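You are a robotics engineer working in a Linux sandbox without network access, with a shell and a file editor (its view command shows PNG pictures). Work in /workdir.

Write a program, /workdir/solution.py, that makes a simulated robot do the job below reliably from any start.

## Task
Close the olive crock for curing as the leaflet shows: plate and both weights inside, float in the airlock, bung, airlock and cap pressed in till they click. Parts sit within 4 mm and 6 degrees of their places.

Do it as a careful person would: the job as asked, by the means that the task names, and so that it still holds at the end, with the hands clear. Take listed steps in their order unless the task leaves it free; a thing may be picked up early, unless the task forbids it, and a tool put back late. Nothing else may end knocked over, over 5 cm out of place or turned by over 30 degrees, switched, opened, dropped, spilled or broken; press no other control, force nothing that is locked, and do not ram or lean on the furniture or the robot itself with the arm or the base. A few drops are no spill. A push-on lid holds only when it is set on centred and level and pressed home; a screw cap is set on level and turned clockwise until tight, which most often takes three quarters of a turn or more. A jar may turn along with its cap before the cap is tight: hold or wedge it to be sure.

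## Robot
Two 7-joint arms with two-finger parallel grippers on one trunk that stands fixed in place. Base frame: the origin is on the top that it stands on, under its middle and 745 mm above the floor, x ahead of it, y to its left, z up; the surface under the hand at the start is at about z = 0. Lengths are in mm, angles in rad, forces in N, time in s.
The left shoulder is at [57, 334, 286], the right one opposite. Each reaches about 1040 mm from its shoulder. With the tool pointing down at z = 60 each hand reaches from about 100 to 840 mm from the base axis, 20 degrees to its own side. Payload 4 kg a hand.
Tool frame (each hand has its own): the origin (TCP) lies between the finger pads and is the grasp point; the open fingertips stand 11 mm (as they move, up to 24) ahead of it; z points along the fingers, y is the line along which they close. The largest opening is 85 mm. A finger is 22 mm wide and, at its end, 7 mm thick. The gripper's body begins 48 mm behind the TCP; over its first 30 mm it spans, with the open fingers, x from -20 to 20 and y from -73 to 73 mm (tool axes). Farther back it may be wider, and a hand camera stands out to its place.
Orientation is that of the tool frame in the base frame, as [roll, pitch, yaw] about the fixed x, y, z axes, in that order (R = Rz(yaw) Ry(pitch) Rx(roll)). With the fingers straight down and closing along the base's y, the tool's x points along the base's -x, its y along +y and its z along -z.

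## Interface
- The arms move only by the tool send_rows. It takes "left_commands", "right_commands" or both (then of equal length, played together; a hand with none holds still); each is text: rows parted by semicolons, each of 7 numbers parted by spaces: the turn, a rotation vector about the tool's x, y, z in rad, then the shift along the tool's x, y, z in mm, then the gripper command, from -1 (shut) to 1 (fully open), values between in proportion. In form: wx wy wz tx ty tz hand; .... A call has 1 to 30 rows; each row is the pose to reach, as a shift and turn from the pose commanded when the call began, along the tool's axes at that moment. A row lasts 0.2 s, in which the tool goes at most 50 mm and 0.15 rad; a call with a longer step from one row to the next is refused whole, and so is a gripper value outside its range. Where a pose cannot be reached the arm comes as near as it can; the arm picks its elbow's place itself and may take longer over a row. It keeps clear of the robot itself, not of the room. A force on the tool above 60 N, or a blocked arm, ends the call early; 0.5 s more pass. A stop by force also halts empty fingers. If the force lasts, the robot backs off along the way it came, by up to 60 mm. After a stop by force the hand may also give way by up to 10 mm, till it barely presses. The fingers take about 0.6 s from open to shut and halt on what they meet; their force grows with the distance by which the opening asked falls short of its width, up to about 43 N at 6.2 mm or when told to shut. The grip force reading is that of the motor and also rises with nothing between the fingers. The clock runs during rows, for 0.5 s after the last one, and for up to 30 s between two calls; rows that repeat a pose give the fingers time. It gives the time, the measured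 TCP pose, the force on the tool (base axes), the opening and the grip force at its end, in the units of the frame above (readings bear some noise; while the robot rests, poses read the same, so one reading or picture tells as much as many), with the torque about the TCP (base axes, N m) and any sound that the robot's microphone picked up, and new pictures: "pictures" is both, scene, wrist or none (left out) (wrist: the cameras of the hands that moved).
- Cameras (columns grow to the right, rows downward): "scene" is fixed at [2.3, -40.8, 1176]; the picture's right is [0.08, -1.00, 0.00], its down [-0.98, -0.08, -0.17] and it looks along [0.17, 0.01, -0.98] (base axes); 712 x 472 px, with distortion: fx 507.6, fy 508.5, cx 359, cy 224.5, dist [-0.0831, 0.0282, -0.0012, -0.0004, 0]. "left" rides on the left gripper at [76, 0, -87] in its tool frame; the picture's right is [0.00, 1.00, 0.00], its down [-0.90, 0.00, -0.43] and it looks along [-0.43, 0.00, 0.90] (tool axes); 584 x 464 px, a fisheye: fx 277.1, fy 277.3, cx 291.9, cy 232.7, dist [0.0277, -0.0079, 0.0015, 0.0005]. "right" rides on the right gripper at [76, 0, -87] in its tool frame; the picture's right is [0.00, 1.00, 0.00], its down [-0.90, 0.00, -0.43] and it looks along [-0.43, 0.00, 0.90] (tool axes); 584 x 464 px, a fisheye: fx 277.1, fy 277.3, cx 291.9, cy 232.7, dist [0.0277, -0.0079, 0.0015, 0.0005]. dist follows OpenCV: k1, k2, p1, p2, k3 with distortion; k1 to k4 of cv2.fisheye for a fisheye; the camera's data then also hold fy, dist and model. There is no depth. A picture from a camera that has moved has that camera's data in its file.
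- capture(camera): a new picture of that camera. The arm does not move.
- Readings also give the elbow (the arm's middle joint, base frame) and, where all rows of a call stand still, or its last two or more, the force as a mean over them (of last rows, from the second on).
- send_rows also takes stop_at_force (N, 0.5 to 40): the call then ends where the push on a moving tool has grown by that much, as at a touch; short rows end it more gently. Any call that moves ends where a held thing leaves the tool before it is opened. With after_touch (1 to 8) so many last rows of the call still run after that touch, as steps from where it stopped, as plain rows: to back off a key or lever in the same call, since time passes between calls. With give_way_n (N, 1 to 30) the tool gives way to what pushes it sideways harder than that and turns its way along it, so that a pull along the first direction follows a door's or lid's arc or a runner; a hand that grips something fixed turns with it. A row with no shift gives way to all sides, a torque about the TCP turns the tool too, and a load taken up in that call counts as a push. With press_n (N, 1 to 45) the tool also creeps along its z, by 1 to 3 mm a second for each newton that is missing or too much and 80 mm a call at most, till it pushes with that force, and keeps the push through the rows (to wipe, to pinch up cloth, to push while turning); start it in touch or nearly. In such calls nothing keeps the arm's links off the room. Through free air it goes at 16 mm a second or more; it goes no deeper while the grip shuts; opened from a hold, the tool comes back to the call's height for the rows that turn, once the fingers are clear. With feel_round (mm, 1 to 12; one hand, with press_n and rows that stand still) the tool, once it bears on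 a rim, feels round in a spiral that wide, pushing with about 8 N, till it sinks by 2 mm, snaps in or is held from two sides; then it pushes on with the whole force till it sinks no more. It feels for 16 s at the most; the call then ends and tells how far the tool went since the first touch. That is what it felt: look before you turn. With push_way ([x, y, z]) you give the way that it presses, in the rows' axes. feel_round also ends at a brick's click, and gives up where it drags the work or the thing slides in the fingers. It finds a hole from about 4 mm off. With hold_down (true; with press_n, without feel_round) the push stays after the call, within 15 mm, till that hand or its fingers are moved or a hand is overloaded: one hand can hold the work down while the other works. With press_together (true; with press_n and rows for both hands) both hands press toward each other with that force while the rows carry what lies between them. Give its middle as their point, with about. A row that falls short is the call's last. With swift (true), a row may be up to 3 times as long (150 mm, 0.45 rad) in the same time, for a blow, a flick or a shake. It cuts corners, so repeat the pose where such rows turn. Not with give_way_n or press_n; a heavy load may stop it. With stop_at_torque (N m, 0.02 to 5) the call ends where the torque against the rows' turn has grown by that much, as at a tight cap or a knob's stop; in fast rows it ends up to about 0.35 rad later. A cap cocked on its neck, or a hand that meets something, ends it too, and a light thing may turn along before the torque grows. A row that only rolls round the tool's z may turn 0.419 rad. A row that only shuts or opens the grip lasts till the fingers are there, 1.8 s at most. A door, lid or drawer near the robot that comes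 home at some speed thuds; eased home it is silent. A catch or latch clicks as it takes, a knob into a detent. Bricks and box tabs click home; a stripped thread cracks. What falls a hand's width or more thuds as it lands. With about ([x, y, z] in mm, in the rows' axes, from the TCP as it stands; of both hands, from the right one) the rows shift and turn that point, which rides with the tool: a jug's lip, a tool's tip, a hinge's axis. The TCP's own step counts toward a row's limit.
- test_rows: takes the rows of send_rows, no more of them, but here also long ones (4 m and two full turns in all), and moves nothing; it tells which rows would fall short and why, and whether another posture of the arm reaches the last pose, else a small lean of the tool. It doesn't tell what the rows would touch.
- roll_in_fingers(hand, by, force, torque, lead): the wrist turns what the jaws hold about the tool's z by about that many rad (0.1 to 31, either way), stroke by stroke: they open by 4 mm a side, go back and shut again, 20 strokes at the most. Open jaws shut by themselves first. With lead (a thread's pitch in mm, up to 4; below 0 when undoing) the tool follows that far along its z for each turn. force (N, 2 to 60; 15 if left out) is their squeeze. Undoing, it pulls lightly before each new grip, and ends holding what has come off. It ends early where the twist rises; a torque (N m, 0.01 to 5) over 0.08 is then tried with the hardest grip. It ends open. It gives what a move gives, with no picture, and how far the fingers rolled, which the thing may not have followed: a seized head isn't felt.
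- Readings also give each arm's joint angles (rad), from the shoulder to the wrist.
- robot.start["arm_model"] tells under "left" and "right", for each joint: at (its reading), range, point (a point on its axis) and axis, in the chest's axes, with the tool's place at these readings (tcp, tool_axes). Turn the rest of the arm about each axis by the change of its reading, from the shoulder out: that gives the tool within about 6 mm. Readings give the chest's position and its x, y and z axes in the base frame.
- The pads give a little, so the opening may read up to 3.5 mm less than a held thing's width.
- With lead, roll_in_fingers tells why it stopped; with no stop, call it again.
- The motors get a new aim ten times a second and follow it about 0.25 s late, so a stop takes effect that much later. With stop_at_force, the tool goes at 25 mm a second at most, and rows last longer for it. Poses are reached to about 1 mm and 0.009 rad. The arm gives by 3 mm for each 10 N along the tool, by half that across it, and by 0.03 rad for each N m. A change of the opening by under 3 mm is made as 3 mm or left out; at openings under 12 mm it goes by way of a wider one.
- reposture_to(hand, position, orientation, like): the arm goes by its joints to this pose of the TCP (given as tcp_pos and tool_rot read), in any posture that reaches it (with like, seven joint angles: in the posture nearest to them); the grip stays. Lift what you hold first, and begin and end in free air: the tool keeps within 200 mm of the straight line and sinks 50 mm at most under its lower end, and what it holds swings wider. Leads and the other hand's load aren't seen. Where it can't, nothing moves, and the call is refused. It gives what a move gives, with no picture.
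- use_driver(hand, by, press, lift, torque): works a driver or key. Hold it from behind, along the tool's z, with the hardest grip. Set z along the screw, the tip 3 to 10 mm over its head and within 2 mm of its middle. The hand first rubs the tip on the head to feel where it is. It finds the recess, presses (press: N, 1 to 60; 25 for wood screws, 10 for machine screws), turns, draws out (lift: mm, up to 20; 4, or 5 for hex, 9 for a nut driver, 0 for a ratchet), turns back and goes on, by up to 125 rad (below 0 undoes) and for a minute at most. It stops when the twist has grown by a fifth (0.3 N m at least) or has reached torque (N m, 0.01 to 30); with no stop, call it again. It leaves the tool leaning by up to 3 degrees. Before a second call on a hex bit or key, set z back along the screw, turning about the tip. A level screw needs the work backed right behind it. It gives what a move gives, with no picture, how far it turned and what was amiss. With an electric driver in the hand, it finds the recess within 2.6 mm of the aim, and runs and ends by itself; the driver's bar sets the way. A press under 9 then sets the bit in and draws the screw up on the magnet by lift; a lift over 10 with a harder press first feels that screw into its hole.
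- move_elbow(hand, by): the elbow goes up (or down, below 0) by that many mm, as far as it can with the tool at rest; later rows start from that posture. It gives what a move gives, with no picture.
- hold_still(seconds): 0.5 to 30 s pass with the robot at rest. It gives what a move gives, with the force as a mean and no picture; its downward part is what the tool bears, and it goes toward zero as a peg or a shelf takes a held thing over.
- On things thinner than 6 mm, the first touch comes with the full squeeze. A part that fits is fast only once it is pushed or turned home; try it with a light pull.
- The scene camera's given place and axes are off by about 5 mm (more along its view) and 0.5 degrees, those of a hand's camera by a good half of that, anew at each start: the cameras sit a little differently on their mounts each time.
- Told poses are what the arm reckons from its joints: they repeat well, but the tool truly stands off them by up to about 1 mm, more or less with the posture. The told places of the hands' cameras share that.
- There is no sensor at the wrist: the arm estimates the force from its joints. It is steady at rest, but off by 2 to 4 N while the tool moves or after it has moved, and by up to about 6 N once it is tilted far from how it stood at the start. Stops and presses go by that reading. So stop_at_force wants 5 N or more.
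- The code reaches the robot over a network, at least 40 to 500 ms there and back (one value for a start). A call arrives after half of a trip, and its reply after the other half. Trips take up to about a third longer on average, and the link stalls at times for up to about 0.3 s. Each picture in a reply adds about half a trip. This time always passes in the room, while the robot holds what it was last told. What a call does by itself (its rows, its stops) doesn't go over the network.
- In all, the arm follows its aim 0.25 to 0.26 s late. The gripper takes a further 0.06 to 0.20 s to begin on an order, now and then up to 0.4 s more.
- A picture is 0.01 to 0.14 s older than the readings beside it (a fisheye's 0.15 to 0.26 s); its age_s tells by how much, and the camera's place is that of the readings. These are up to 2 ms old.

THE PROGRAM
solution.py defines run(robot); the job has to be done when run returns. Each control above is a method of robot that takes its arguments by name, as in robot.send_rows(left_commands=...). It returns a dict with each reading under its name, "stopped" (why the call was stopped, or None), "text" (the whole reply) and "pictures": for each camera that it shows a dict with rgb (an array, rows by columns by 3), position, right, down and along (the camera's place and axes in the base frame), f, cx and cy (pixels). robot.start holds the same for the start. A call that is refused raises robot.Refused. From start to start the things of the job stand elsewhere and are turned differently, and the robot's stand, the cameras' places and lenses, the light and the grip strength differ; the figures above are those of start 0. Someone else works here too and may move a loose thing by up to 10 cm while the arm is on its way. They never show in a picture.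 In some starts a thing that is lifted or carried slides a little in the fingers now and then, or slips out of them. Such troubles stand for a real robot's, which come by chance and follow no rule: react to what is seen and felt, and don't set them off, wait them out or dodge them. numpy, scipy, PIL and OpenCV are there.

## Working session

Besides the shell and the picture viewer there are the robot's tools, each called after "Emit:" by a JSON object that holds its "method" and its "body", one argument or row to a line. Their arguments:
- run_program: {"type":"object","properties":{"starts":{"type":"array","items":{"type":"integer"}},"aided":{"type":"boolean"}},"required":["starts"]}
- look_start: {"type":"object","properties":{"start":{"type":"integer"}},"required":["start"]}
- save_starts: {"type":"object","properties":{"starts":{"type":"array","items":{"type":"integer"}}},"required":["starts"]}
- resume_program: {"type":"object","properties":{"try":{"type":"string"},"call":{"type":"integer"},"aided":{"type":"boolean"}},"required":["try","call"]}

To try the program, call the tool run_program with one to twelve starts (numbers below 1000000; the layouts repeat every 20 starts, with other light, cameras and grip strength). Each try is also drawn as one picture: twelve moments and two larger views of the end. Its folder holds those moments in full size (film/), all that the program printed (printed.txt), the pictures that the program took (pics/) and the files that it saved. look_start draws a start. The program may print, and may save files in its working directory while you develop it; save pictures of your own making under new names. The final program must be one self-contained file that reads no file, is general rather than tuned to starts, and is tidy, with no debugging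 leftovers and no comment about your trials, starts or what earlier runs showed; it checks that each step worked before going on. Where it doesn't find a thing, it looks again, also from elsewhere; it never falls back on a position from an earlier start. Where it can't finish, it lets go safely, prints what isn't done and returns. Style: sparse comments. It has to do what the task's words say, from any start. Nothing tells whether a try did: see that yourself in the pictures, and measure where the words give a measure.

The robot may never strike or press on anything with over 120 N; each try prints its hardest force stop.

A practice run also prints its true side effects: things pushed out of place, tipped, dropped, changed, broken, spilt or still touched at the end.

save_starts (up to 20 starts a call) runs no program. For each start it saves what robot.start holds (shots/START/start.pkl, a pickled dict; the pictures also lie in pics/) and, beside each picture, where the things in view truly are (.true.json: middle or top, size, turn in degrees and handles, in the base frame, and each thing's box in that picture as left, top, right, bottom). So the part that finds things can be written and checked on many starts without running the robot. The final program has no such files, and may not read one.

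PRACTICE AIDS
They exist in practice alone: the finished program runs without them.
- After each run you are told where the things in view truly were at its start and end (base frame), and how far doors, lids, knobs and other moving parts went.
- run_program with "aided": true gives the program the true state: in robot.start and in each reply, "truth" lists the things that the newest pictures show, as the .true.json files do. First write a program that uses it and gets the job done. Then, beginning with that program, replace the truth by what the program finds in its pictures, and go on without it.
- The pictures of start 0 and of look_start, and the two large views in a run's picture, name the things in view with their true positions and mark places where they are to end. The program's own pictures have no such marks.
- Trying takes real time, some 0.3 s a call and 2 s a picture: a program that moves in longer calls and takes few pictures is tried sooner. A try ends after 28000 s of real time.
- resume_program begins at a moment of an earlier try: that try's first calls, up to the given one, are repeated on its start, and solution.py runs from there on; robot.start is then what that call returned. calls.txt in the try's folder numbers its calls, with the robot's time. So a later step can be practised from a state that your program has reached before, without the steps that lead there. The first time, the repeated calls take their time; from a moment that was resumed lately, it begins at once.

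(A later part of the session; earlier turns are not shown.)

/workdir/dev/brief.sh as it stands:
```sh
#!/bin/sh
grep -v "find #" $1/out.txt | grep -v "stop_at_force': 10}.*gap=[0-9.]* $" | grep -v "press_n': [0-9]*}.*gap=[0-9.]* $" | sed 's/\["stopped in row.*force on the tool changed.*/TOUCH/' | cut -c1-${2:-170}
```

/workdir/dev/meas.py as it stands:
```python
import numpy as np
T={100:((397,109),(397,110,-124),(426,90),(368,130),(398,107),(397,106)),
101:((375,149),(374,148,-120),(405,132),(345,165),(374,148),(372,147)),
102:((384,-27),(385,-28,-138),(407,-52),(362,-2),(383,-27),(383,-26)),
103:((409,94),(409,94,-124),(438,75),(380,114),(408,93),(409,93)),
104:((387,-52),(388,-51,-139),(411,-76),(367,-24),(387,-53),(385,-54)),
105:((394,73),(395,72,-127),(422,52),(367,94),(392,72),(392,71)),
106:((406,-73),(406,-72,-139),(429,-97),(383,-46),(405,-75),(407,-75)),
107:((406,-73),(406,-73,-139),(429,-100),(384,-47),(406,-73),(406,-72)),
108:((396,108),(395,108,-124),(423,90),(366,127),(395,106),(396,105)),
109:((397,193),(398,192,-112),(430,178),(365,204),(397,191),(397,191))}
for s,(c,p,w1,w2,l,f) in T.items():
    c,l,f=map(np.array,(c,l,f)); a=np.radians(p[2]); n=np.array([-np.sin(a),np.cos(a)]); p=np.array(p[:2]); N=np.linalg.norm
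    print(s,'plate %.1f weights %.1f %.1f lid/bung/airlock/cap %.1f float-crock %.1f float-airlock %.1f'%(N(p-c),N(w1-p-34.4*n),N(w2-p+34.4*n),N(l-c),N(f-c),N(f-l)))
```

Emit:
{"method": "run_program", "body": {
  "starts": [130,131,132,133,134,135,136,137,138,139],
  "aided": false
}}

```text
start 130: the program ran to its end; ended at 541 s after 328 calls; force stops 0; side effects: none; picture: runs/035_start130/film.png
truly, at the start (base frame, mm): olive crock middle [383.0, -90.0, 58.0], turned -13.0 degrees; pressing plate middle [331.0, 326.0, 24.0], turned -60.0 degrees; half-moon weight middle [290.0, 182.0, 22.0], turned -90.0 degrees; half-moon weight middle [398.0, 183.0, 22.0], turned 90.0 degrees; crock lid middle [345.0, -353.0, 22.0], turned -90.0 degrees; airlock float middle [343.0, -503.0, 25.0], turned -90.0 degrees; rubber bung middle [226.0, -382.0, 19.0], turned 177.0 degrees; airlock body middle [440.0, -508.0, 38.0], turned -90.0 degrees; airlock cap middle [455.0, -420.0, 13.0], turned -90.0 degrees; olive crock leaflet middle [612.0, -135.0, 133.0], turned -89.0 degrees; airlock tray middle [355.0, -408.0, 11.0], turned -90.0 degrees
truly, at the end (base frame, mm): olive crock middle [383.0, -90.0, 58.0], turned -13.0 degrees; pressing plate middle [383.0, -91.0, 81.0], turned -143.0 degrees; half-moon weight middle [404.0, -118.0, 83.0], turned -142.0 degrees; half-moon weight middle [362.0, -64.0, 83.0], turned 38.0 degrees; crock lid middle [383.0, -92.0, 125.0], turned -54.0 degrees; airlock float middle [384.0, -90.0, 180.0], turned -23.0 degrees; rubber bung middle [383.0, -92.0, 144.0], turned -131.0 degrees; airlock body middle [383.0, -92.0, 174.0], turned -24.0 degrees; airlock cap middle [383.0, -92.0, 204.0],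 turned -38.0 degrees; balcony door left sash middle [289.0, 541.0, 362.0], slid to 0.0 (shut 0.0, open 600.0); airlock tray middle [355.0, -408.0, 11.0], turned -90.0 degrees; weights tray middle [351.0, 255.0, 6.0], turned -90.0 degrees
truly, parts that move: balcony door left sash slides from 0 (shut) to 600 (open) mm: 0 at the start, 0 to 0 on the way, 0 at the end

start 131: the program ran to its end; ended at 600 s after 376 calls; force stops 0; side effects: none; picture: runs/035_start131/film.png
truly, at the start (base frame, mm): olive crock middle [393.0, 168.0, 58.0], turned -16.0 degrees; pressing plate middle [329.0, 569.0, 24.0], turned -60.0 degrees; half-moon weight middle [258.0, 385.0, 22.0], turned 149.0 degrees; half-moon weight middle [395.0, 425.0, 22.0], turned 90.0 degrees; crock lid middle [345.0, -153.0, 22.0], turned -90.0 degrees; airlock float middle [343.0, -303.0, 25.0], turned -90.0 degrees; rubber bung middle [225.0, -151.0, 19.0], turned -19.0 degrees; airlock body middle [440.0, -308.0, 38.0], turned -90.0 degrees; airlock cap middle [455.0, -220.0, 13.0], turned -90.0 degrees; airlock tray middle [355.0, -208.0, 11.0], turned -90.0 degrees; olive crock leaflet middle [605.0, 127.0, 133.0], turned -90.0 degrees
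truly, at the end (base frame, mm): olive crock middle [393.0, 168.0, 58.0], turned -16.0 degrees; pressing plate middle [393.0, 167.0, 81.0], turned -116.0 degrees; half-moon weight middle [363.0, 182.0, 83.0], turned 64.0 degrees; half-moon weight middle [424.0, 152.0, 83.0], turned -116.0 degrees; crock lid middle [391.0, 167.0, 125.0], turned -64.0 degrees; airlock float middle [390.0, 166.0, 180.0], turned -41.0 degrees; rubber bung middle [391.0, 167.0, 144.0], turned -6.0 degrees; airlock body middle [391.0, 167.0, 174.0], turned -33.0 degrees; airlock cap middle [391.0, 167.0, 204.0], turned -63.0 degrees; balcony door left sash middle [289.0, 741.0, 362.0], slid to 0.0 (shut 0.0, open 600.0); weights tray middle [348.0, 497.0, 6.0], turned -90.0 degrees; airlock tray middle [355.0, -208.0, 11.0], turned -90.0 degrees
truly, parts that move: balcony door left sash slides from 0 (shut) to 600 (open) mm: 0 at the start, 0 to 0 on the way, 0 at the end
Trying again: the left arm was stopped: stopped in row 4 (left hand): the held thing left the tool; the commanded pose is now the measured one
Trying again: the left arm was stopped: stopped in row 4 (left hand): the held thing left the tool; the commanded pose is now the measured one

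start 132: the program ran to its end; ended at 723 s after 436 calls; force stops 0; side effects: none; picture: runs/035_start132/film.png
truly, at the start (base frame, mm): olive crock middle [389.0, 121.0, 58.0], turned -170.0 degrees; pressing plate middle [312.0, 567.0, 24.0], turned -63.0 degrees; half-moon weight middle [253.0, 406.0, 22.0], turned -154.0 degrees; half-moon weight middle [372.0, 420.0, 22.0], turned 87.0 degrees; crock lid middle [345.0, -153.0, 22.0], turned -90.0 degrees; airlock float middle [343.0, -303.0, 25.0], turned -90.0 degrees; rubber bung middle [199.0, -83.0, 14.0], turned -111.0 degrees; airlock body middle [440.0, -308.0, 38.0], turned -90.0 degrees; airlock cap middle [455.0, -220.0, 13.0], turned -90.0 degrees; olive crock leaflet middle [605.0, 127.0, 133.0], turned -90.0 degrees; airlock tray middle [355.0, -208.0, 11.0], turned -90.0 degrees
truly, at the end (base frame, mm): olive crock middle [389.0, 121.0, 58.0], turned -170.0 degrees; pressing plate middle [390.0, 120.0, 81.0], turned -122.0 degrees; half-moon weight middle [419.0, 102.0, 83.0], turned -123.0 degrees; half-moon weight middle [361.0, 139.0, 83.0], turned 58.0 degrees; crock lid middle [388.0, 121.0, 125.0], turned -66.0 degrees; airlock float middle [387.0, 120.0, 180.0], turned 152.0 degrees; rubber bung middle [388.0, 121.0, 144.0], turned -121.0 degrees; airlock body middle [388.0, 121.0, 174.0], turned -31.0 degrees; airlock cap middle [388.0, 121.0, 204.0], turned -51.0 degrees; balcony door left sash middle [289.0, 741.0, 362.0], slid to 0.0 (shut 0.0, open 600.0); weights tray middle [328.0, 494.0, 6.0], turned -93.0 degrees; airlock tray middle [355.0, -208.0, 11.0], turned -90.0 degrees
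truly, parts that move: balcony door left sash slides from 0 (shut) to 600 (open) mm: 0 at the start, 0 to 0 on the way, 0 at the end
Trying again: the float is not where it was
Trying again: the float had to be put down for a better grasp
Trying again: the float did not go in
Trying again: the float did not go in
Trying again: the float had to be put down for a better grasp

start 133: the program ran to its end; ended at 474 s after 335 calls; force stops 0; side effects: none; picture: runs/035_start133/film.png
truly, at the start (base frame, mm): olive crock middle [341.0, -147.0, 58.0], turned -88.0 degrees; pressing plate middle [271.0, 269.0, 24.0], turned -63.0 degrees; half-moon weight middle [222.0, 128.0, 22.0], turned -93.0 degrees; half-moon weight middle [330.0, 122.0, 22.0], turned 87.0 degrees; crock lid middle [295.0, -403.0, 22.0], turned -90.0 degrees; airlock float middle [293.0, -553.0, 25.0], turned -90.0 degrees; rubber bung middle [222.0, -540.0, 19.0], turned 21.0 degrees; airlock body middle [390.0, -558.0, 38.0], turned -90.0 degrees; airlock cap middle [405.0, -470.0, 13.0], turned -90.0 degrees; olive crock leaflet middle [564.0, -115.0, 133.0], turned -90.0 degrees; airlock tray middle [305.0, -458.0, 11.0], turned -90.0 degrees; weights tray middle [287.0, 196.0, 6.0], turned -93.0 degrees
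truly, at the end (base frame, mm): olive crock middle [341.0, -147.0, 58.0], turned -88.0 degrees; pressing plate middle [342.0, -148.0, 81.0], turned -149.0 degrees; half-moon weight middle [360.0, -178.0, 83.0], turned -149.0 degrees; half-moon weight middle [324.0, -118.0, 83.0], turned 30.0 degrees; crock lid middle [344.0, -147.0, 125.0], turned -42.0 degrees; airlock float middle [346.0, -147.0, 180.0], turned -24.0 degrees; rubber bung middle [344.0, -147.0, 144.0], turned 94.0 degrees; airlock body middle [344.0, -147.0, 174.0], turned -26.0 degrees; airlock cap middle [344.0, -147.0, 204.0], turned -43.0 degrees; balcony door left sash middle [239.0, 491.0, 362.0], slid to 0.0 (shut 0.0, open 600.0); airlock tray middle [305.0, -458.0, 11.0], turned -90.0 degrees; weights tray middle [287.0, 196.0, 6.0], turned -93.0 degrees
truly, parts that move: balcony door left sash slides from 0 (shut) to 600 (open) mm: 0 at the start, 0 to 0 on the way, 0 at the end

start 134: the program ran to its end; ended at 556 s after 343 calls; force stops 0; side effects: none; picture: runs/035_start134/film.png
truly, at the start (base frame, mm): olive crock middle [386.0, 111.0, 58.0], turned 79.0 degrees; pressing plate middle [335.0, 534.0, 24.0], turned -60.0 degrees; half-moon weight middle [294.0, 390.0, 22.0], turned -90.0 degrees; half-moon weight middle [402.0, 390.0, 22.0], turned 90.0 degrees; crock lid middle [345.0, -153.0, 22.0], turned -90.0 degrees; airlock float middle [343.0, -303.0, 25.0], turned -90.0 degrees; rubber bung middle [127.0, -209.0, 14.0], turned -12.0 degrees; airlock body middle [440.0, -308.0, 38.0], turned -90.0 degrees; airlock cap middle [455.0, -220.0, 13.0], turned -90.0 degrees; airlock tray middle [355.0, -208.0, 11.0], turned -90.0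 degrees; olive crock leaflet middle [605.0, 127.0, 133.0], turned -90.0 degrees; weights tray middle [355.0, 462.0, 6.0], turned -90.0 degrees
truly, at the end (base frame, mm): olive crock middle [386.0, 111.0, 58.0], turned 79.0 degrees; pressing plate middle [386.0, 111.0, 81.0], turned -124.0 degrees; half-moon weight middle [415.0, 91.0, 83.0], turned -124.0 degrees; half-moon weight middle [358.0, 130.0, 83.0], turned 56.0 degrees; crock lid middle [386.0, 110.0, 125.0], turned -67.0 degrees; airlock float middle [387.0, 109.0, 180.0], turned -46.0 degrees; rubber bung middle [386.0, 110.0, 144.0], turned -17.0 degrees; airlock body middle [386.0, 110.0, 174.0], turned -37.0 degrees; airlock cap middle [386.0, 110.0, 204.0], turned -67.0 degrees; balcony door left sash middle [289.0, 741.0, 362.0], slid to 0.0 (shut 0.0, open 600.0); weights tray middle [355.0, 462.0, 6.0], turned -90.0 degrees; airlock tray middle [355.0, -208.0, 11.0], turned -90.0 degrees
truly, parts that move: balcony door left sash slides from 0 (shut) to 600 (open) mm: 0 at the start, 0 to 0 on the way, 0 at the end
Trying again: the plate is not where it was

start 135: the program ran to its end; ended at 615 s after 375 calls; force stops 0; side effects: none; picture: runs/035_start135/film.png
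truly, at the start (base frame, mm): olive crock middle [385.0, -82.0, 58.0], turned 15.0 degrees; pressing plate middle [313.0, 362.0, 24.0], turned -60.0 degrees; half-moon weight middle [274.0, 190.0, 22.0], turned 135.0 degrees; half-moon weight middle [380.0, 219.0, 22.0], turned 90.0 degrees; crock lid middle [345.0, -353.0, 22.0], turned -90.0 degrees; airlock float middle [343.0, -503.0, 25.0], turned -90.0 degrees; rubber bung middle [247.0, -482.0, 19.0], turned 165.0 degrees; airlock body middle [440.0, -508.0, 38.0], turned -90.0 degrees; airlock cap middle [455.0, -420.0, 13.0], turned -90.0 degrees; airlock tray middle [355.0, -408.0, 11.0], turned -90.0 degrees; olive crock leaflet middle [605.0, -73.0, 133.0], turned -90.0 degrees
truly, at the end (base frame, mm): olive crock middle [385.0, -82.0, 58.0], turned 15.0 degrees; pressing plate middle [385.0, -83.0, 81.0], turned -142.0 degrees; half-moon weight middle [406.0, -111.0, 83.0], turned -142.0 degrees; half-moon weight middle [365.0, -56.0, 83.0], turned 38.0 degrees; crock lid middle [387.0, -84.0, 125.0], turned -53.0 degrees; airlock float middle [388.0, -82.0, 180.0], turned -4.0 degrees; rubber bung middle [387.0, -84.0, 144.0], turned -113.0 degrees; airlock body middle [387.0, -84.0, 174.0], turned -23.0 degrees; airlock cap middle [387.0, -84.0, 204.0], turned -37.0 degrees; balcony door left sash middle [289.0, 541.0, 362.0], slid to 0.0 (shut 0.0, open 600.0); weights tray middle [333.0, 291.0, 6.0], turned -90.0 degrees; airlock tray middle [355.0, -408.0, 11.0], turned -90.0 degrees
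truly, parts that move: balcony door left sash slides from 0 (shut) to 600 (open) mm: 0 at the start, 0 to 0 on the way, 0 at the end
Trying again: the left arm was stopped: stopped in row 4 (left hand): the held thing left the tool; the commanded pose is now the measured one
Trying again: the left arm was stopped: stopped in row 4 (left hand): the held thing left the tool; the commanded pose is now the measured one

start 136: the program ran to its end; ended at 534 s after 336 calls; force stops 0; side effects: none; picture: runs/035_start136/film.png
truly, at the start (base frame, mm): olive crock middle [375.0, 7.0, 58.0], turned -84.0 degrees; pressing plate middle [323.0, 393.0, 24.0], turned -59.0 degrees; half-moon weight middle [266.0, 228.0, 22.0], turned 34.0 degrees; half-moon weight middle [392.0, 251.0, 22.0], turned 91.0 degrees; crock lid middle [345.0, -303.0, 22.0], turned -90.0 degrees; airlock float middle [343.0, -453.0, 25.0], turned -90.0 degrees; rubber bung middle [128.0, -243.0, 14.0], turned -68.0 degrees; airlock body middle [440.0, -458.0, 38.0], turned -90.0 degrees; airlock cap middle [455.0, -370.0, 13.0], turned -90.0 degrees; olive crock leaflet middle [605.0, -23.0, 133.0], turned -90.0 degrees; airlock tray middle [355.0, -358.0, 11.0], turned -90.0 degrees; weights tray middle [344.0, 321.0, 6.0], turned -89.0 degrees
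truly, at the end (base frame, mm): olive crock middle [375.0, 7.0, 58.0], turned -84.0 degrees; pressing plate middle [375.0, 7.0, 81.0], turned -135.0 degrees; half-moon weight middle [399.0, -18.0, 83.0], turned -135.0 degrees; half-moon weight middle [351.0, 32.0, 83.0], turned 44.0 degrees; crock lid middle [376.0, 6.0, 125.0], turned -34.0 degrees; airlock float middle [378.0, 6.0, 180.0], turned -3.0 degrees; rubber bung middle [376.0, 6.0, 144.0], turned -96.0 degrees; airlock body middle [376.0, 6.0, 174.0], turned -29.0 degrees; airlock cap middle [376.0, 6.0, 204.0], turned -28.0 degrees; balcony door left sash middle [289.0, 591.0, 362.0], slid to 0.0 (shut 0.0, open 600.0); weights tray middle [344.0, 321.0, 6.0], turned -89.0 degrees; airlock tray middle [355.0, -358.0, 11.0], turned -90.0 degrees
truly, parts that move: balcony door left sash slides from 0 (shut) to 600 (open) mm: 0 at the start, 0 to 0 on the way, 0 at the end

start 137: the program ran to its end; ended at 530 s after 328 calls; force stops 0; side effects: none; picture: runs/035_start137/film.png
truly, at the start (base frame, mm): olive crock middle [400.0, 126.0, 58.0], turned 77.0 degrees; pressing plate middle [307.0, 543.0, 24.0], turned -58.0 degrees; half-moon weight middle [270.0, 398.0, 22.0], turned -88.0 degrees; half-moon weight middle [378.0, 401.0, 22.0], turned 92.0 degrees; crock lid middle [345.0, -153.0, 22.0], turned -90.0 degrees; airlock float middle [343.0, -303.0, 25.0], turned -90.0 degrees; rubber bung middle [90.0, -110.0, 14.0], turned 43.0 degrees; airlock body middle [440.0, -308.0, 38.0], turned -90.0 degrees; airlock cap middle [455.0, -220.0, 13.0], turned -90.0 degrees; olive crock leaflet middle [605.0, 127.0, 133.0], turned -90.0 degrees; airlock tray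 middle [355.0, -208.0, 11.0], turned -90.0 degrees; weights tray middle [329.0, 472.0, 6.0], turned -88.0 degrees
truly, at the end (base frame, mm): olive crock middle [400.0, 126.0, 58.0], turned 77.0 degrees; pressing plate middle [400.0, 125.0, 81.0], turned -121.0 degrees; half-moon weight middle [428.0, 106.0, 83.0], turned -122.0 degrees; half-moon weight middle [370.0, 141.0, 83.0], turned 58.0 degrees; crock lid middle [400.0, 124.0, 125.0], turned -67.0 degrees; airlock float middle [401.0, 124.0, 180.0], turned -47.0 degrees; rubber bung middle [400.0, 124.0, 144.0], turned 50.0 degrees; airlock body middle [400.0, 124.0, 174.0], turned -37.0 degrees; airlock cap middle [400.0, 124.0, 204.0], turned -52.0 degrees; balcony door left sash middle [289.0, 741.0, 362.0], slid to 0.0 (shut 0.0, open 600.0); weights tray middle [329.0, 472.0, 6.0], turned -88.0 degrees; airlock tray middle [355.0, -208.0, 11.0], turned -90.0 degrees
truly, parts that move: balcony door left sash slides from 0 (shut) to 600 (open) mm: 0 at the start, 0 to 0 on the way, 0 at the end

start 138: the program ran to its end; ended at 503 s after 331 calls; force stops 0; side effects: none; picture: runs/035_start138/film.png
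truly, at the start (base frame, mm): olive crock middle [411.0, 131.0, 58.0], turned -90.0 degrees; pressing plate middle [307.0, 559.0, 24.0], turned -65.0 degrees; half-moon weight middle [223.0, 398.0, 22.0], turned 141.0 degrees; half-moon weight middle [362.0, 410.0, 22.0], turned 85.0 degrees; crock lid middle [345.0, -153.0, 22.0], turned -90.0 degrees; airlock float middle [343.0, -303.0, 25.0], turned -90.0 degrees; rubber bung middle [153.0, -166.0, 14.0], turned 67.0 degrees; airlock body middle [440.0, -308.0, 38.0], turned -90.0 degrees; airlock cap middle [455.0, -220.0, 13.0], turned -90.0 degrees; airlock tray middle [355.0, -208.0, 11.0], turned -90.0 degrees; olive crock leaflet middle [605.0, 127.0, 133.0], turned -90.0 degrees; folded teal t-shirt middle [506.0, -198.0, -127.0], turned -89.0 degrees; folded teal t-shirt middle [505.0, -206.0, -148.0], turned -91.0 degrees
truly, at the end (base frame, mm): olive crock middle [411.0, 131.0, 58.0], turned -90.0 degrees; pressing plate middle [411.0, 130.0, 81.0], turned -120.0 degrees; half-moon weight middle [441.0, 113.0, 83.0], turned -120.0 degrees; half-moon weight middle [381.0, 148.0, 83.0], turned 60.0 degrees; crock lid middle [410.0, 131.0, 125.0], turned -68.0 degrees; airlock float middle [412.0, 133.0, 180.0], turned -47.0 degrees; rubber bung middle [410.0, 131.0, 144.0], turned 60.0 degrees; airlock body middle [410.0, 131.0, 174.0], turned -38.0 degrees; airlock cap middle [410.0, 131.0, 204.0], turned -52.0 degrees; balcony door left sash middle [289.0, 741.0, 362.0], slid to 0.0 (shut 0.0, open 600.0); weights tray middle [321.0, 486.0, 6.0], turned -95.0 degrees; airlock tray middle [355.0, -208.0, 11.0], turned -90.0 degrees
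truly, parts that move: balcony door left sash slides from 0 (shut) to 600 (open) mm: 0 at the start, 0 to 0 on the way, 0 at the end

start 139: the program ran to its end; ended at 502 s after 351 calls; force stops 0; side effects: none; picture: runs/035_start139/film.png
truly, at the start (base frame, mm): olive crock middle [394.0, 156.0, 58.0], turned -13.0 degrees; pressing plate middle [309.0, 547.0, 24.0], turned -57.0 degrees; half-moon weight middle [273.0, 402.0, 22.0], turned -87.0 degrees; half-moon weight middle [382.0, 406.0, 22.0], turned 93.0 degrees; crock lid middle [345.0, -153.0, 22.0], turned -90.0 degrees; airlock float middle [343.0, -303.0, 25.0], turned -90.0 degrees; rubber bung middle [87.0, -161.0, 14.0], turned -140.0 degrees; airlock body middle [440.0, -308.0, 38.0], turned -90.0 degrees; airlock cap middle [455.0, -220.0, 13.0], turned -90.0 degrees; olive crock leaflet middle [605.0, 127.0, 133.0], turned -90.0 degrees; airlock tray middle [355.0, -208.0, 11.0], turned -90.0 degrees; weights tray middle [332.0, 476.0, 6.0], turned -87.0 degrees
truly, at the end (base frame, mm): olive crock middle [394.0, 156.0, 58.0], turned -13.0 degrees; pressing plate middle [393.0, 156.0, 81.0], turned -117.0 degrees; half-moon weight middle [423.0, 141.0, 83.0], turned -118.0 degrees; half-moon weight middle [362.0, 171.0, 83.0], turned 63.0 degrees; crock lid middle [395.0, 154.0, 125.0], turned -60.0 degrees; airlock float middle [394.0, 153.0, 180.0], turned -42.0 degrees; rubber bung middle [395.0, 154.0, 144.0], turned -157.0 degrees; airlock body middle [395.0, 154.0, 174.0], turned -34.0 degrees; airlock cap middle [395.0, 154.0, 204.0], turned -50.0 degrees; balcony door left sash middle [289.0, 741.0, 362.0], slid to 0.0 (shut 0.0, open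 600.0); weights tray middle [332.0, 476.0, 6.0], turned -87.0 degrees; airlock tray middle [355.0, -208.0, 11.0], turned -90.0 degrees
truly, parts that move: balcony door left sash slides from 0 (shut) to 600 (open) mm: 0 at the start, 0 to 0 on the way, 0 at the end
```

```bash
cd /workdir && cmp solution.py final.py && wc -l solution.py && ls runs | tail -5 && ls runs/035 && cat dev/meas.py && cat dev/brief.sh
```

```text
1083 solution.py
035_start135
035_start136
035_start137
035_start138
035_start139ls: cannot access 'runs/035': No such file or directory
```

```bash
cd /workdir && cat src/d_job.py
```

```text
@dataclass(eq=False)
class Thing:
    part: Part
    pose: Pose
    quality: float = 1
    doubtful: bool = False  # it may have toppled and hasn't had a close look yet
    view: View = None       # the picture in which it was measured in its seat
    rest: Pose = None       # where it is to be laid down for a better grasp
    bumps: tuple = ()       # closing lines with which the fingers came down on something
    tries: int = 0          # how often the hand has gone for it
    balks: int = 0          # how often it has not gone in with this grasp

    @property
    def middle(self):
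        return self.part.middle(self.pose)

    def overlaps(self, other):
        reach = max(28 if thing.part is WEIGHT else thing.part.radius for thing in (self, other))
        return np.linalg.norm((self.middle - other.middle)[:2]) < reach


def hand_spheres(gap):
    side = [(0, s * (gap / 2 + 8), 0, 14) for s in (-1, 1)] + [(0, s * (gap / 4 + 34), -45, 20) for s in (-1, 1)]
    back = [(0, 0, -85, 42), (0, 0, -140, 48), (0, 0, -210, 50), (0, 0, -290, 52), (76, 0, -95, 28), (55, 0, -170, 45)]
    return np.array(side + back, float)


def grasp_of(part, R, hold, floors):
    """The tool with these axes, aimed at that height of the part, as deep as the floors (normal, level) allow."""
    depth = min((hold * up[2] - level - 11 * abs(up @ R[:, 0])) / -(up @ R[:, 2]) for up, level in floors)
    return Pose(hold * UP + (min(depth, 14) - fingertip(part.width)) * R[:, 2], R)


YAWS = np.radians(np.arange(0, 360, 15))
STEEP = np.radians(57)
STATIONS = ((300, 290, np.pi), (230, 220, 2.0), (380, 300, np.pi), (230, 220, -2.0), (300, 40, np.pi))
STEPS = (((PLATE, CROCK), (WEIGHT, PLATE), (WEIGHT, PLATE)),
         ((LID, CROCK), (BUNG, LID), (AIRLOCK, BUNG), (FLOAT, AIRLOCK), (CAP, AIRLOCK)))
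ATTEMPTS = 12


class Job:
    def __init__(self, robot):
        self.arms = Arm(robot, 'left'), Arm(robot, 'right')
        self.troubles = Trouble, robot.Refused
        self.loose, self.fitted, self.dismissed = [], [], []
        self.stations = cycle(STATIONS)
        self.spare = None   # a free, flat spot
        self.fallen = None  # what has slipped out over the crock

    @property
    def top(self):
        return max([CROCK.height] + [thing.part.seat + thing.part.height for thing in self.fitted])

    @property
    def clear(self):
        return self.top + 100

    def park(self, arm):
        side = np.sign(arm.shoulder[1])
        aside = max([310] + [280 + side * thing.pose.p[1] for thing in self.fitted[:1]])
        arm.travel(Pose([270, side * aside, 370], tool_axes(np.pi)), self.clear)

    def look_at(self, arm, point, height, twist=None, back=55):
        R = tool_axes(arm.bearing(point) + (twist or arm.easy_twist))
        goal = Pose(point * FLAT + height * UP - back * R[:, 0], R)
        arm.rise(height)
        arm.swing(goal)
        arm.settle(goal, 3)
        return arm.look()

    def known(self, part):
        return next((thing for thing in self.loose if thing.part is part), None)

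    def dismiss(self, thing):
        self.loose.remove(thing)
        self.dismissed.append(thing)

    def scan(self, view, parts, centre, reach):
        """Adds the best matches to the loose things: none that overlap, and no more than the job has."""
        things = list(self.loose)
        for part in parts:
            tilts = part.tilts if self.fitted else (0,)
            things += [Thing(part, pose, quality, len(tilts) > 1) for tilt in tilts
                       for quality, pose in find(view, part, rest_poses(part, view.camera.p, tilt), centre, reach)
                       if quality > (part.quality if pose.p[0] < 520 else 0.75) and pose.p[0] > -15
                       and all(pose.apart(Pose(arm.shoulder)) > 55 + part.radius for arm in self.arms)]
        self.loose = []
        for thing in sorted(things, key=lambda thing: 0.3 * sum(map(thing.overlaps, self.dismissed)) - thing.quality):
            others = self.loose + self.fitted
            wanted = sum(other.part is thing.part for other in others) < thing.part.count
            if wanted and not any(map(thing.overlaps, others)):
                self.loose.append(thing)
                self.arms[0].edge = max(self.arms[0].edge, thing.pose.p[1] + 150)

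    def survey(self, arm, parts, x, aside, yaw):
        y = aside * np.sign(arm.shoulder[1])
        arm.travel(Pose([x, y, 360], tool_axes(yaw)), self.clear)
        self.scan(arm.look(), parts, [300, y], 380)

    def salvage(self, arm):
        """Looks from three sides whether what has slipped out lies on the crock or in it."""
        part, at = self.fallen.part, self.fitted[0].pose.p
        views = [self.look_at(arm, at, self.top + 110, twist) for twist in (1.6, 3.1, 4.7)]
        for view, thing in product(views, self.fitted):
            if thing.part is part:
                view.hide(part, thing.pose)
        if part.topples:
            groups = [[pose + 118 * UP for pose in rest_poses(part, at, tilt)] for tilt in part.tilts]
            groups.append([upright(at + part.seat * UP)])
        else:
            tips = [0 * UP] + [angle * heading(yaw) for angle in (0.22, 0.45, 0.68) for yaw in YAWS[::3]]
            groups = [[Pose(at + level * UP, turn(tip + yaw * UP) @ self.fallen.pose.R) for tip in tips
                       for yaw in ((0, -0.15, 0.15) if part.period else (0,))] for level in range(part.seat, 125, 13)]
        pose = identify(views, part, groups, at, 80, (min(part.seat, 120) - 7, self.top + 10))
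        if credible(views, part, pose):
            self.loose.insert(0, Thing(part, pose))
        else:
            self.fallen = None

    def seek(self, arm, part):
        if self.known(part) and self.known(part).tries > 2:
            self.dismiss(self.known(part))
        if self.fallen and not any(map(self.fitted[0].overlaps, self.loose)):
            self.salvage(arm)
        for _ in STATIONS:
            if not self.known(part):
                self.survey(arm, [part], *next(self.stations))
        if not self.known(part):
            raise Trouble(f'the {part.name} is not to be seen')
        return self.known(part)

    def lose(self, arm, thing):
        self.dismiss(thing)
        self.scan(self.look_at(arm, thing.middle, self.clear + 20), [thing.part], thing.middle, 130)
        raise Trouble(f'the {thing.part.name} is not where it was')

    def confirm(self, arm, thing, reach):
        """Takes a picture and updates the thing's pose; if it has gone, looks for it nearby."""
        view = arm.look()
        pose = relocate(view, thing.part, thing.pose, reach) or fit(thing.part, [view], thing.pose, (1, 1, 1, 0, 0, 0))
        if view.agreement(thing.part, pose) < CREDIBLE:
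            self.lose(arm, thing)
        thing.pose = pose
        return view

    def calibrate(self, arm, part):
        """Finds how the camera sits on its mount from four views of a large part."""
        thing, views, seeds = self.seek(arm, part), [], []
        for height, twist, back in ((250, 1.57, 65), (130, 1.57, 0), (130, 4.71, 0), (250, 4.71, 65)):
            views.append(self.look_at(arm, thing.pose.p, height, twist, back))
            guesses = [relocate(views[-1], part, thing.pose + rise * UP, 25, 4) for rise in (-7, 0, 7)]
            if not any(guesses):
                self.lose(arm, thing)
            seeds.append(max(filter(None, guesses), key=lambda pose: views[-1].agreement(part, pose)))
        guess = Pose(np.mean([seed.p for seed in seeds], 0) * FLAT + part.stands * UP, seeds[1].R)
        pose = fit(part, views, guess, (5, 5, 0, 0, 0, 0.1 * bool(part.period)),
                   mount_spread=(3, 3, 4, 0.006, 0.006, 0.006), reaches=(3, 4, 3, 2, 2), seeds=seeds)
        if min(view.agreement(part, pose) for view in views) < 0.6:
            thing.pose = seeds[-1].at_height(part.stands)
            raise Trouble(f'the views of the {part.name} disagree')
        arm.mount, thing.pose, self.spare = views[0].mount, pose, pose.p

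    def follow_crock(self, arm, base):
        """Measures a fitted thing from high above; the crock and all that is in it have moved along with it."""
        view = self.look_at(arm, base.pose.p, self.top + 130)
        if arm.load:
            view.hide(arm.load.part, view.tool @ arm.held)
        pose = relocate(view, base.part, base.pose, 25, 0) or relocate(view, base.part, base.pose, 120, 0, 0.5)
        if pose is None:
            raise Trouble(f'the {base.part.name} is not to be seen')
        move = pose @ base.pose.inverse()
        for thing in self.fitted:
            thing.pose, thing.view = move @ thing.pose, view

    def clearance(self, tool, gap, target):
        """The hand's distance from the table, the robot, the other things, the leaflet and the room at the left."""
        spheres = hand_spheres(gap)
        centres = tool.place(spheres[:, :3])
        posts = [(*arm.shoulder[:2], 62, 350) for arm in self.arms] + [(20, 0, 58, 120)]
        posts += [(*thing.middle[:2], thing.part.radius, thing.middle[2] + thing.part.height / 2)
                  for thing in self.loose + self.fitted
                  if not thing.overlaps(target) and (thing.part is not target.part or target in self.loose)]
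        x, y, radius, top = np.array(posts).T
        aside = np.hypot(centres[:, :1] - x, centres[:, 1:2] - y) - radius
        room = np.hypot(np.maximum(aside, 0), np.maximum(centres[:, 2:] - top, 0)).min(1)
        leaflet = (centres - [500, 0, 0]) @ unit(np.array([-1, 0, 0.7]))
        walls = np.min([centres[:, 2] - 5, leaflet, self.arms[0].edge - centres[:, 1]], 0)
        return min((room - spheres[:, 3]).min(), (walls - spheres[:, 3])[2:].min())

    def examine(self, arm, thing):
        """Finds out how a disturbed thing lies, from close views of its ends."""
        views, way = [], -heading(arm.bearing(thing.middle))
        arm.opening = 85
        for _ in range(3):
            lying = thing.part.swivels(thing.pose)
            axis = unit(thing.pose.R[:, 2] * FLAT) if lying else np.cross(way, UP)
            way = axis if axis @ way < 0 else -axis
            tools = [Pose(thing.middle, tool_axes(yaw, lean)) @ Pose([0, 0, -60])
                     for yaw in YAWS for lean in np.arange(-0.7, 0.71, 0.1)]
            slope = 0.45 if lying and views else 1
            tools.sort(key=lambda tool: -unit(tool.place(arm.lens.p) - thing.middle) @ (way + slope * UP))
            tool = next((tool for tool in tools if self.clearance(tool, 85, thing) > 15 and arm.reaches(tool)), None)
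            if tool:
                arm.travel(tool, self.clear)
                views.append(arm.look())
                groups = [rest_poses(thing.part, thing.middle, tilt) for tilt in thing.part.tilts]
                thing.pose = identify(views, thing.part, groups, thing.middle, 20, (-3, 10)) or thing.pose
        if not credible(views, thing.part, thing.pose):
            self.dismiss(thing)
            raise Trouble(f'the {thing.part.name} is not where it seemed to be')
        thing.doubtful = False

    def grasps(self, arm, thing, laying=False):
        """The tool's poses in the part's frame that are within reach, the most upright and free first.
        They suit the way to its seat or, with laying, putting it down on its side."""
        part, up, options = thing.part, thing.pose.R[2], []
        below = lambda up: (up, part.lowest(up) + 2.5)
        along = 0 if part.period else np.arctan2(up[1], up[0])
        for yaw in (along, along + np.pi) if part.swivels(thing.pose) else YAWS:
            for lean in np.radians(np.arange(-180, 180, 4)):
                R = tool_axes(yaw, lean)
                later = -unit(R[:, 2] * FLAT) if laying else UP
                tilt = np.arccos(np.clip(min(-up @ R[:, 2], -later @ R[:, 2]), -1, 1))
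                if tilt > STEEP:
                    continue
                grasp = (grasp_of(part, R, part.waist, [below(up), below(later)]) if laying else
                         grasp_of(part, R, part.hold, [below(up), (UP, part.floor)]))
                tool = thing.pose @ grasp
                room = self.clearance(tool, part.width + part.play, thing)
                if room > 2 or up[2] > 0.9:
                    cost = 10 * tilt + 0.6 * max(0, 20 - room) + 0.3 * abs(abs(arm.twist(tool) - np.pi) - 1.4)
                    cost += 0.02 * max(0, tool.place(arm.lens.p)[0] - 440)
                    options.append((cost + sum(5 * (line @ tool.R[:, 1]) ** 2 for line in thing.bumps), grasp))
        return (grasp for _, grasp in sorted(options, key=lambda option: option[0])
                if arm.reaches(thing.pose @ grasp, thing.pose @ grasp + 100 * UP))

    def admits(self, arm, part, goal, grasp):
        tool = goal @ grasp
        return self.clearance(tool, part.width + part.play, Thing(part, goal)) > 5 and arm.reaches(tool, tool + 60 * UP)

    def plan(self, arm, thing, seats):
        """Chooses a grasp. Where none lets a toppled part go to its seat, it gets a place to be laid down first."""
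        part, thing.rest = thing.part, None
        direct = lambda thing: next((grasp for grasp in self.grasps(arm, thing)
                                     if any(self.admits(arm, part, seat, grasp) for seat in seats)), None)
        grasp = direct(thing)
        if grasp:
            return grasp
        places = [rest_pose(part, self.spare + shift * heading(yaw), 90, yaw) for shift in (0, -35, 35) for yaw in YAWS]
        places = [(place, direct(Thing(part, place))) for place in places if 90 in part.tilts]
        room = lambda place, grasp: self.clearance(place @ grasp, part.width + part.play, Thing(part, place))
        places = sorted(((place, grasp) for place, grasp in places if grasp), key=lambda item: -room(*item))
        for grasp in self.grasps(arm, thing, True):
            for place, _ in places:
                thing.rest = place @ upright([0, 0, 0], -np.arctan2(grasp.R[1, 2], grasp.R[0, 2]))
                if self.admits(arm, part, thing.rest, grasp):
                    return grasp
        self.dismiss(thing)
        raise Trouble(f'the {part.name} is out of reach')

    def fetch(self, arm, thing, grasp):
        """Picks the thing up; where a finger has met something before, with less room and a shallower hold."""
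        part = thing.part
        thing.tries += 1
        play, leeway = (8, 12) if thing.bumps else (part.play, 2)
        arm.opening = part.width + play
        arm.travel(thing.pose @ grasp + 100 * UP, self.clear)
        views = [self.confirm(arm, thing, 25)]
        for start, end in ((90, 35), (35, 0)):
            expected = thing.pose
            arm.settle(expected @ grasp + start * UP, 1)
            blocked = arm.lower(start - end, 10)
            short = blocked * (arm.pose.p[2] - (expected @ grasp).p[2] - end)
            views.append(self.confirm(arm, thing, 12))
            sight = unit(thing.middle - views[-1].camera.p)
            if np.linalg.norm(np.cross(thing.pose.p - expected.p, sight)) > 4:
                raise Trouble(f'the {part.name} has shifted')
            if short > (2 if end else leeway):
                thing.bumps += (arm.pose.R[:, 1],)
                raise Trouble(f'the fingers did not get round the {part.name}')
            thing.pose = fit(part, views[-2:], thing.pose, (2, 2, 2, 0, 0, 0.05 * part.swivels(thing.pose)))
        arm.settle(thing.pose @ grasp + (short + blocked) * UP, 0.6)
        arm.set_fingers(part.squeeze)
        if not arm.holds(part):
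            raise Trouble(f'the fingers missed the {part.name}')
        self.loose.remove(thing)
        arm.load, self.fallen = thing, None
        arm.taken = arm.held = Pose((arm.pose.inverse() @ thing.pose).p * [1, 0, 1], grasp.R.T)
        arm.glide(arm.pose + 30 * UP, 10)

    def track(self, arm):
        """Looks how the load sits in the fingers now."""
        view, part = arm.look(), arm.load.part
        if not arm.holds(part):
            raise Trouble(f'the {part.name} has slipped out')
        merit = lambda held: view.agreement(part, view.tool @ held) - 0.1 * (np.linalg.norm(held.p - arm.held.p) > 2)
        spread = 0.4, 0.5, 2, 0, 0, 0
        refine = lambda held: view.tool.inverse() @ fit(part, [view], view.tool @ held, spread, view.tool.R)
        slid = max((arm.taken + [0, 0, slide] for slide in range(-12, 22)), key=merit)
        held = max(refine(arm.held), refine(slid), key=merit)
        if merit(held) > 0.35:
            arm.held = held
        view.hide(part, view.tool @ arm.held)
        return view

    def sight(self, part, goal, held):
        """Where the camera sees the seat past the load."""
        tool = goal.at_height(self.top + 30) @ held.inverse()
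        camera = tool.place([76, 0, -87])
        angle = np.radians(-8 if part in (PLATE, LID) else 5)
        ray = tool.R @ [-np.sin(angle), 0, np.cos(angle)]
        return tool + (goal.p - camera - ray * (self.top - camera[2]) / ray[2]) * FLAT

    def seats(self, arm, part, base):
        """The poses in which the part counts as fitted."""
        centre = base.pose.at_height(part.seat)
        if part is WEIGHT:
            seats = [centre @ upright([0, 0, 0], yaw) @ Pose([0, 32, 0]) for yaw in (0, np.pi)]
            taken = [thing.pose for thing in self.fitted if thing.part is WEIGHT]
            return [seat for seat in seats if all(seat.apart(pose) > 20 for pose in taken)]
        yaws = (np.pi / 2, -np.pi / 2) if part is PLATE else YAWS
        return [upright(centre.p, arm.bearing(centre.p) + yaw) for yaw in yaws]

    def aim(self, arm, base):
        """Carries the load to just over its seat; gives the seat."""
        part, grasp = arm.load.part, arm.held.inverse()
        options = [seat for seat in self.seats(arm, part, base) if self.clearance(seat @ grasp, 85, base) > 5
                   and arm.reaches(seat @ grasp, self.sight(part, seat, arm.held))]
        if not options:
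            raise Trouble(f'the seat of the {part.name} is out of reach')
        goal = min(options, key=lambda seat: abs(arm.twist(seat @ grasp) - arm.easy_twist))
        sight = self.sight(part, goal, arm.held)
        arm.carry(sight)
        view, before = self.track(arm), base.pose
        for thing in self.fitted:
            if thing.part is WEIGHT and base.part is PLATE:
                view.hide(WEIGHT, thing.pose)
        seen = relocate(view, base.part, before, 20, 0, 0)
        if seen and seen.apart(before) < 4:
            base.pose = fit(base.part, [base.view, view], before, (2, 2, 0, 0, 0, 0))
        else:
            self.follow_crock(arm, base)
            if base.pose.apart(before) > 4:
                raise Trouble('the crock has moved')
            arm.carry(sight)
        goal = base.pose @ before.inverse() @ goal
        arm.glide((goal @ arm.held.inverse()).at_height(sight.p[2]), 20)
        for _ in range(2):
            arm.settle(goal.at_height(self.top + 9) @ arm.held.inverse(), 1)
            held = arm.held
            self.track(arm)
            if np.linalg.norm(arm.held.p - held.p) < 1.5:
                break
        arm.settle(goal.at_height(self.top + 3) @ arm.held.inverse())
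        return goal

    def insert(self, arm, goal):
        """Lowers the load into its seat; tells whether it went in."""
        part = arm.load.part
        offset = lambda: (arm.pose @ arm.held).p - goal.p
        seated = lambda: offset()[2] < (5 if part.tips else 3.5)
        if part is FLOAT:   # the fingers don't fit into the airlock, so the float sinks the rest of the way
            arm.lower(arm.lowest - self.top - 1.5, 7)
            return seated() or arm.lowest < self.top + 3.5
        arm.lower(offset()[2] + 10, 7)
        if abs(offset()[2]) > 3.5:
            self.track(arm)
        if not seated() and part is not WEIGHT:
            arm.push(10, feel_round=3)
            self.track(arm)
        if part is LID and seated():
            arm.settle(arm.pose + -offset() * FLAT, 0.5)
        return seated()

    def release(self, arm):
        part = arm.load.part
        arm.set_fingers(part.width + part.play)
        arm.load = None
        arm.glide(arm.pose + 40 * UP, 12)

    def press(self, arm, part, goal):
        """Pushes with the fingertips, side by side as seen from the shoulder, harder and harder till it clicks."""
        arm.opening = part.tips
        over = Pose(goal.p + (part.height + 10 + fingertip(part.tips)) * UP, tool_axes(arm.bearing(goal.p) + np.pi))
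        arm.swing(over + 8 * UP)
        arm.settle(over, 0.6)
        arm.lower(14, 6)
        for force in (15, 25, 35, 45):
            if not arm.clicked:
                arm.push(force, 0.12)   # the loaded arm yields outward, which would drag the lid along
        for _ in range(4):
            if not arm.clicked and arm.read('contact_force')[2] < 53:
                arm.send(arm.line(arm.pose + -2.5 * UP, 1.3))
        for _ in range(2):
            arm.send(arm.line(arm.pose + 20 * UP, 10))

    def inspect(self, arm, part, goal):
        """Looks at the part in its seat, if need be from two sides; one that sits badly counts as loose again."""
        first, seen = arm.twist(arm.pose), None
        for twist in (first, first + (1.5 if first < np.pi else -1.5)):
            view = self.look_at(arm, self.fitted[0].pose.p, max(self.top, part.seat + part.height) + 80, twist)
            pose = relocate(view, part, goal, 15, 0)
            if pose and pose.apart(goal) < 3 and abs(wrap(pose.yaw - goal.yaw)) < 0.07:
                return Thing(part, pose, view=view)
            seen = pose or seen
        if arm.clicked or seen and part is FLOAT:   # held by its seat, so it is the lid that has slid a little
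            return Thing(part, seen or goal, view=view)
        if seen:
            self.loose.insert(0, Thing(part, seen))
        raise Trouble(f'the {part.name} is not in its place')

    def place(self, arm, part, base):
        if arm.load is None:
            thing = self.seek(arm, part)
            if part is FLOAT and thing.pose.apart(base.pose) < 6:   # it has dropped into its seat
                self.loose.remove(thing)
                self.fitted.append(thing)
                self.fallen = None
                return
            if thing.doubtful:
                self.examine(arm, thing)
            self.fetch(arm, thing, self.plan(arm, thing, self.seats(arm, part, base)))
        if arm.load.rest or arm.load.balks > 1:
            self.set_down(arm, arm.load.rest or arm.load.pose)
            raise Trouble(f'the {part.name} had to be put down for a better grasp')
        goal = self.aim(arm, base)
        arm.clicked = False
        if not self.insert(arm, goal):
            arm.load.balks += 1
            raise Trouble(f'the {part.name} did not go in')
        self.release(arm)
        for _ in range(3):
            if part.tips:
                self.press(arm, part, goal)
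            thing = self.inspect(arm, part, goal)
            if arm.clicked or not part.tips:
                self.fitted.append(thing)
                return
        self.loose.insert(0, thing)
        raise Trouble(f'the {part.name} did not click')

    def recover(self, arm):
        if arm.load and not arm.holds(arm.load.part):
            if arm.pose.apart(self.fitted[0].pose) < 170:
                self.fallen = Thing(arm.load.part, arm.pose @ arm.held)
            arm.load = None
        if arm.load is None and arm.opening < arm.gap + 3:
            arm.set_fingers(min(arm.gap + 15, 85))
        arm.rise(self.clear)

    def persist(self, arm, step, *arguments):
        for attempt in range(ATTEMPTS):
            try:
                if attempt:
                    self.recover(arm)
                return step(arm, *arguments)
            except self.troubles as trouble:
                print(f'Trying again: {trouble}')
        raise Trouble('too many attempts')

    def set_down(self, arm, rest):
        tool = rest @ arm.held.inverse()
        arm.carry(tool.at_height(max(160, arm.pose.p[2])))
        arm.settle(tool + 20 * UP, 1)
        arm.lower(30, 6)
        part, pose = arm.load.part, arm.pose @ arm.held
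        if arm.load.balks and part in (FLOAT, CAP) and part.swivels(pose):   # lying, their two ends look much alike
            pose = swivelled(part, pose, np.pi)
        self.loose.insert(0, Thing(part, pose))
        self.release(arm)

    def withdraw(self, arm):
        self.recover(arm)
        if arm.load:
            self.set_down(arm, arm.load.pose)
        self.park(arm)

    def assemble(self):
        station = next(self.stations)
        for arm in reversed(self.arms):
            self.persist(arm, self.survey, (OPEN_CROCK, LID, PLATE, WEIGHT, CAP, FLOAT, AIRLOCK, BUNG), *station)
        found = self.persist(self.arms[0], self.seek, OPEN_CROCK)
        self.loose.remove(found)
        self.fitted.append(Thing(CROCK, found.pose.at_height(0)))
        for steps in STEPS:
            first = self.known(steps[0][0])
            arm, other = self.arms if first is None or first.pose.p[1] > 0 else self.arms[::-1]
            self.persist(other, self.park)
            self.persist(arm, self.calibrate, steps[0][0])
            self.persist(arm, self.follow_crock, self.fitted[0])
            for part, base in steps:
                self.persist(arm, self.place, part, next(thing for thing in self.fitted if thing.part is base))


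def run(robot):
    job = Job(robot)
    try:
        job.assemble()
    except Trouble:
        parts = [part.name for steps in STEPS for part, _ in steps]
        print('Not fitted:', ', '.join(parts[len(job.fitted[1:]):]))
    for arm in job.arms:
        with suppress(Trouble):
            job.persist(arm, job.withdraw)
```

```bash
cd /workdir && ls dev && cat dev/meas.py; cat dev/brief.sh; ls runs/035_start133; cat runs/035_start133/printed.txt; cat runs/035_start132/printed.txt
```

```text
base.py
brief.sh
bundle.py
cam.py
crock2.py
crocktest.py
d1.py
d2.py
data.py
drift.py
e1.py
e2.py
e3.py
e4.py
e5.py
ed.py
fb.py
fitdev.py
helpers.py
idtest.py
iktest.py
lib.py
meas.py
montage.py
plantest.py
score.py
seq.py
t1.py
t2.py
t3.py
z.py
import numpy as np
T={100:((397,109),(397,110,-124),(426,90),(368,130),(398,107),(397,106)),
101:((375,149),(374,148,-120),(405,132),(345,165),(374,148),(372,147)),
102:((384,-27),(385,-28,-138),(407,-52),(362,-2),(383,-27),(383,-26)),
103:((409,94),(409,94,-124),(438,75),(380,114),(408,93),(409,93)),
104:((387,-52),(388,-51,-139),(411,-76),(367,-24),(387,-53),(385,-54)),
105:((394,73),(395,72,-127),(422,52),(367,94),(392,72),(392,71)),
106:((406,-73),(406,-72,-139),(429,-97),(383,-46),(405,-75),(407,-75)),
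107:((406,-73),(406,-73,-139),(429,-100),(384,-47),(406,-73),(406,-72)),
108:((396,108),(395,108,-124),(423,90),(366,127),(395,106),(396,105)),
109:((397,193),(398,192,-112),(430,178),(365,204),(397,191),(397,191))}
for s,(c,p,w1,w2,l,f) in T.items():
    c,l,f=map(np.array,(c,l,f)); a=np.radians(p[2]); n=np.array([-np.sin(a),np.cos(a)]); p=np.array(p[:2]); N=np.linalg.norm
    print(s,'plate %.1f weights %.1f %.1f lid/bung/airlock/cap %.1f float-crock %.1f float-airlock %.1f'%(N(p-c),N(w1-p-34.4*n),N(w2-p+34.4*n),N(l-c),N(f-c),N(f-l)))
#!/bin/sh
grep -v "find #" $1/out.txt | grep -v "stop_at_force': 10}.*gap=[0-9.]* $" | grep -v "press_n': [0-9]*}.*gap=[0-9.]* $" | sed 's/\["stopped in row.*force on the tool changed.*/TOUCH/' | cut -c1-${2:-170}
calls.txt
film
film.png
pics
printed.txt
solution.py
Trying again: the float is not where it was
Trying again: the float had to be put down for a better grasp
Trying again: the float did not go in
Trying again: the float did not go in
Trying again: the float had to be put down for a better grasp
```

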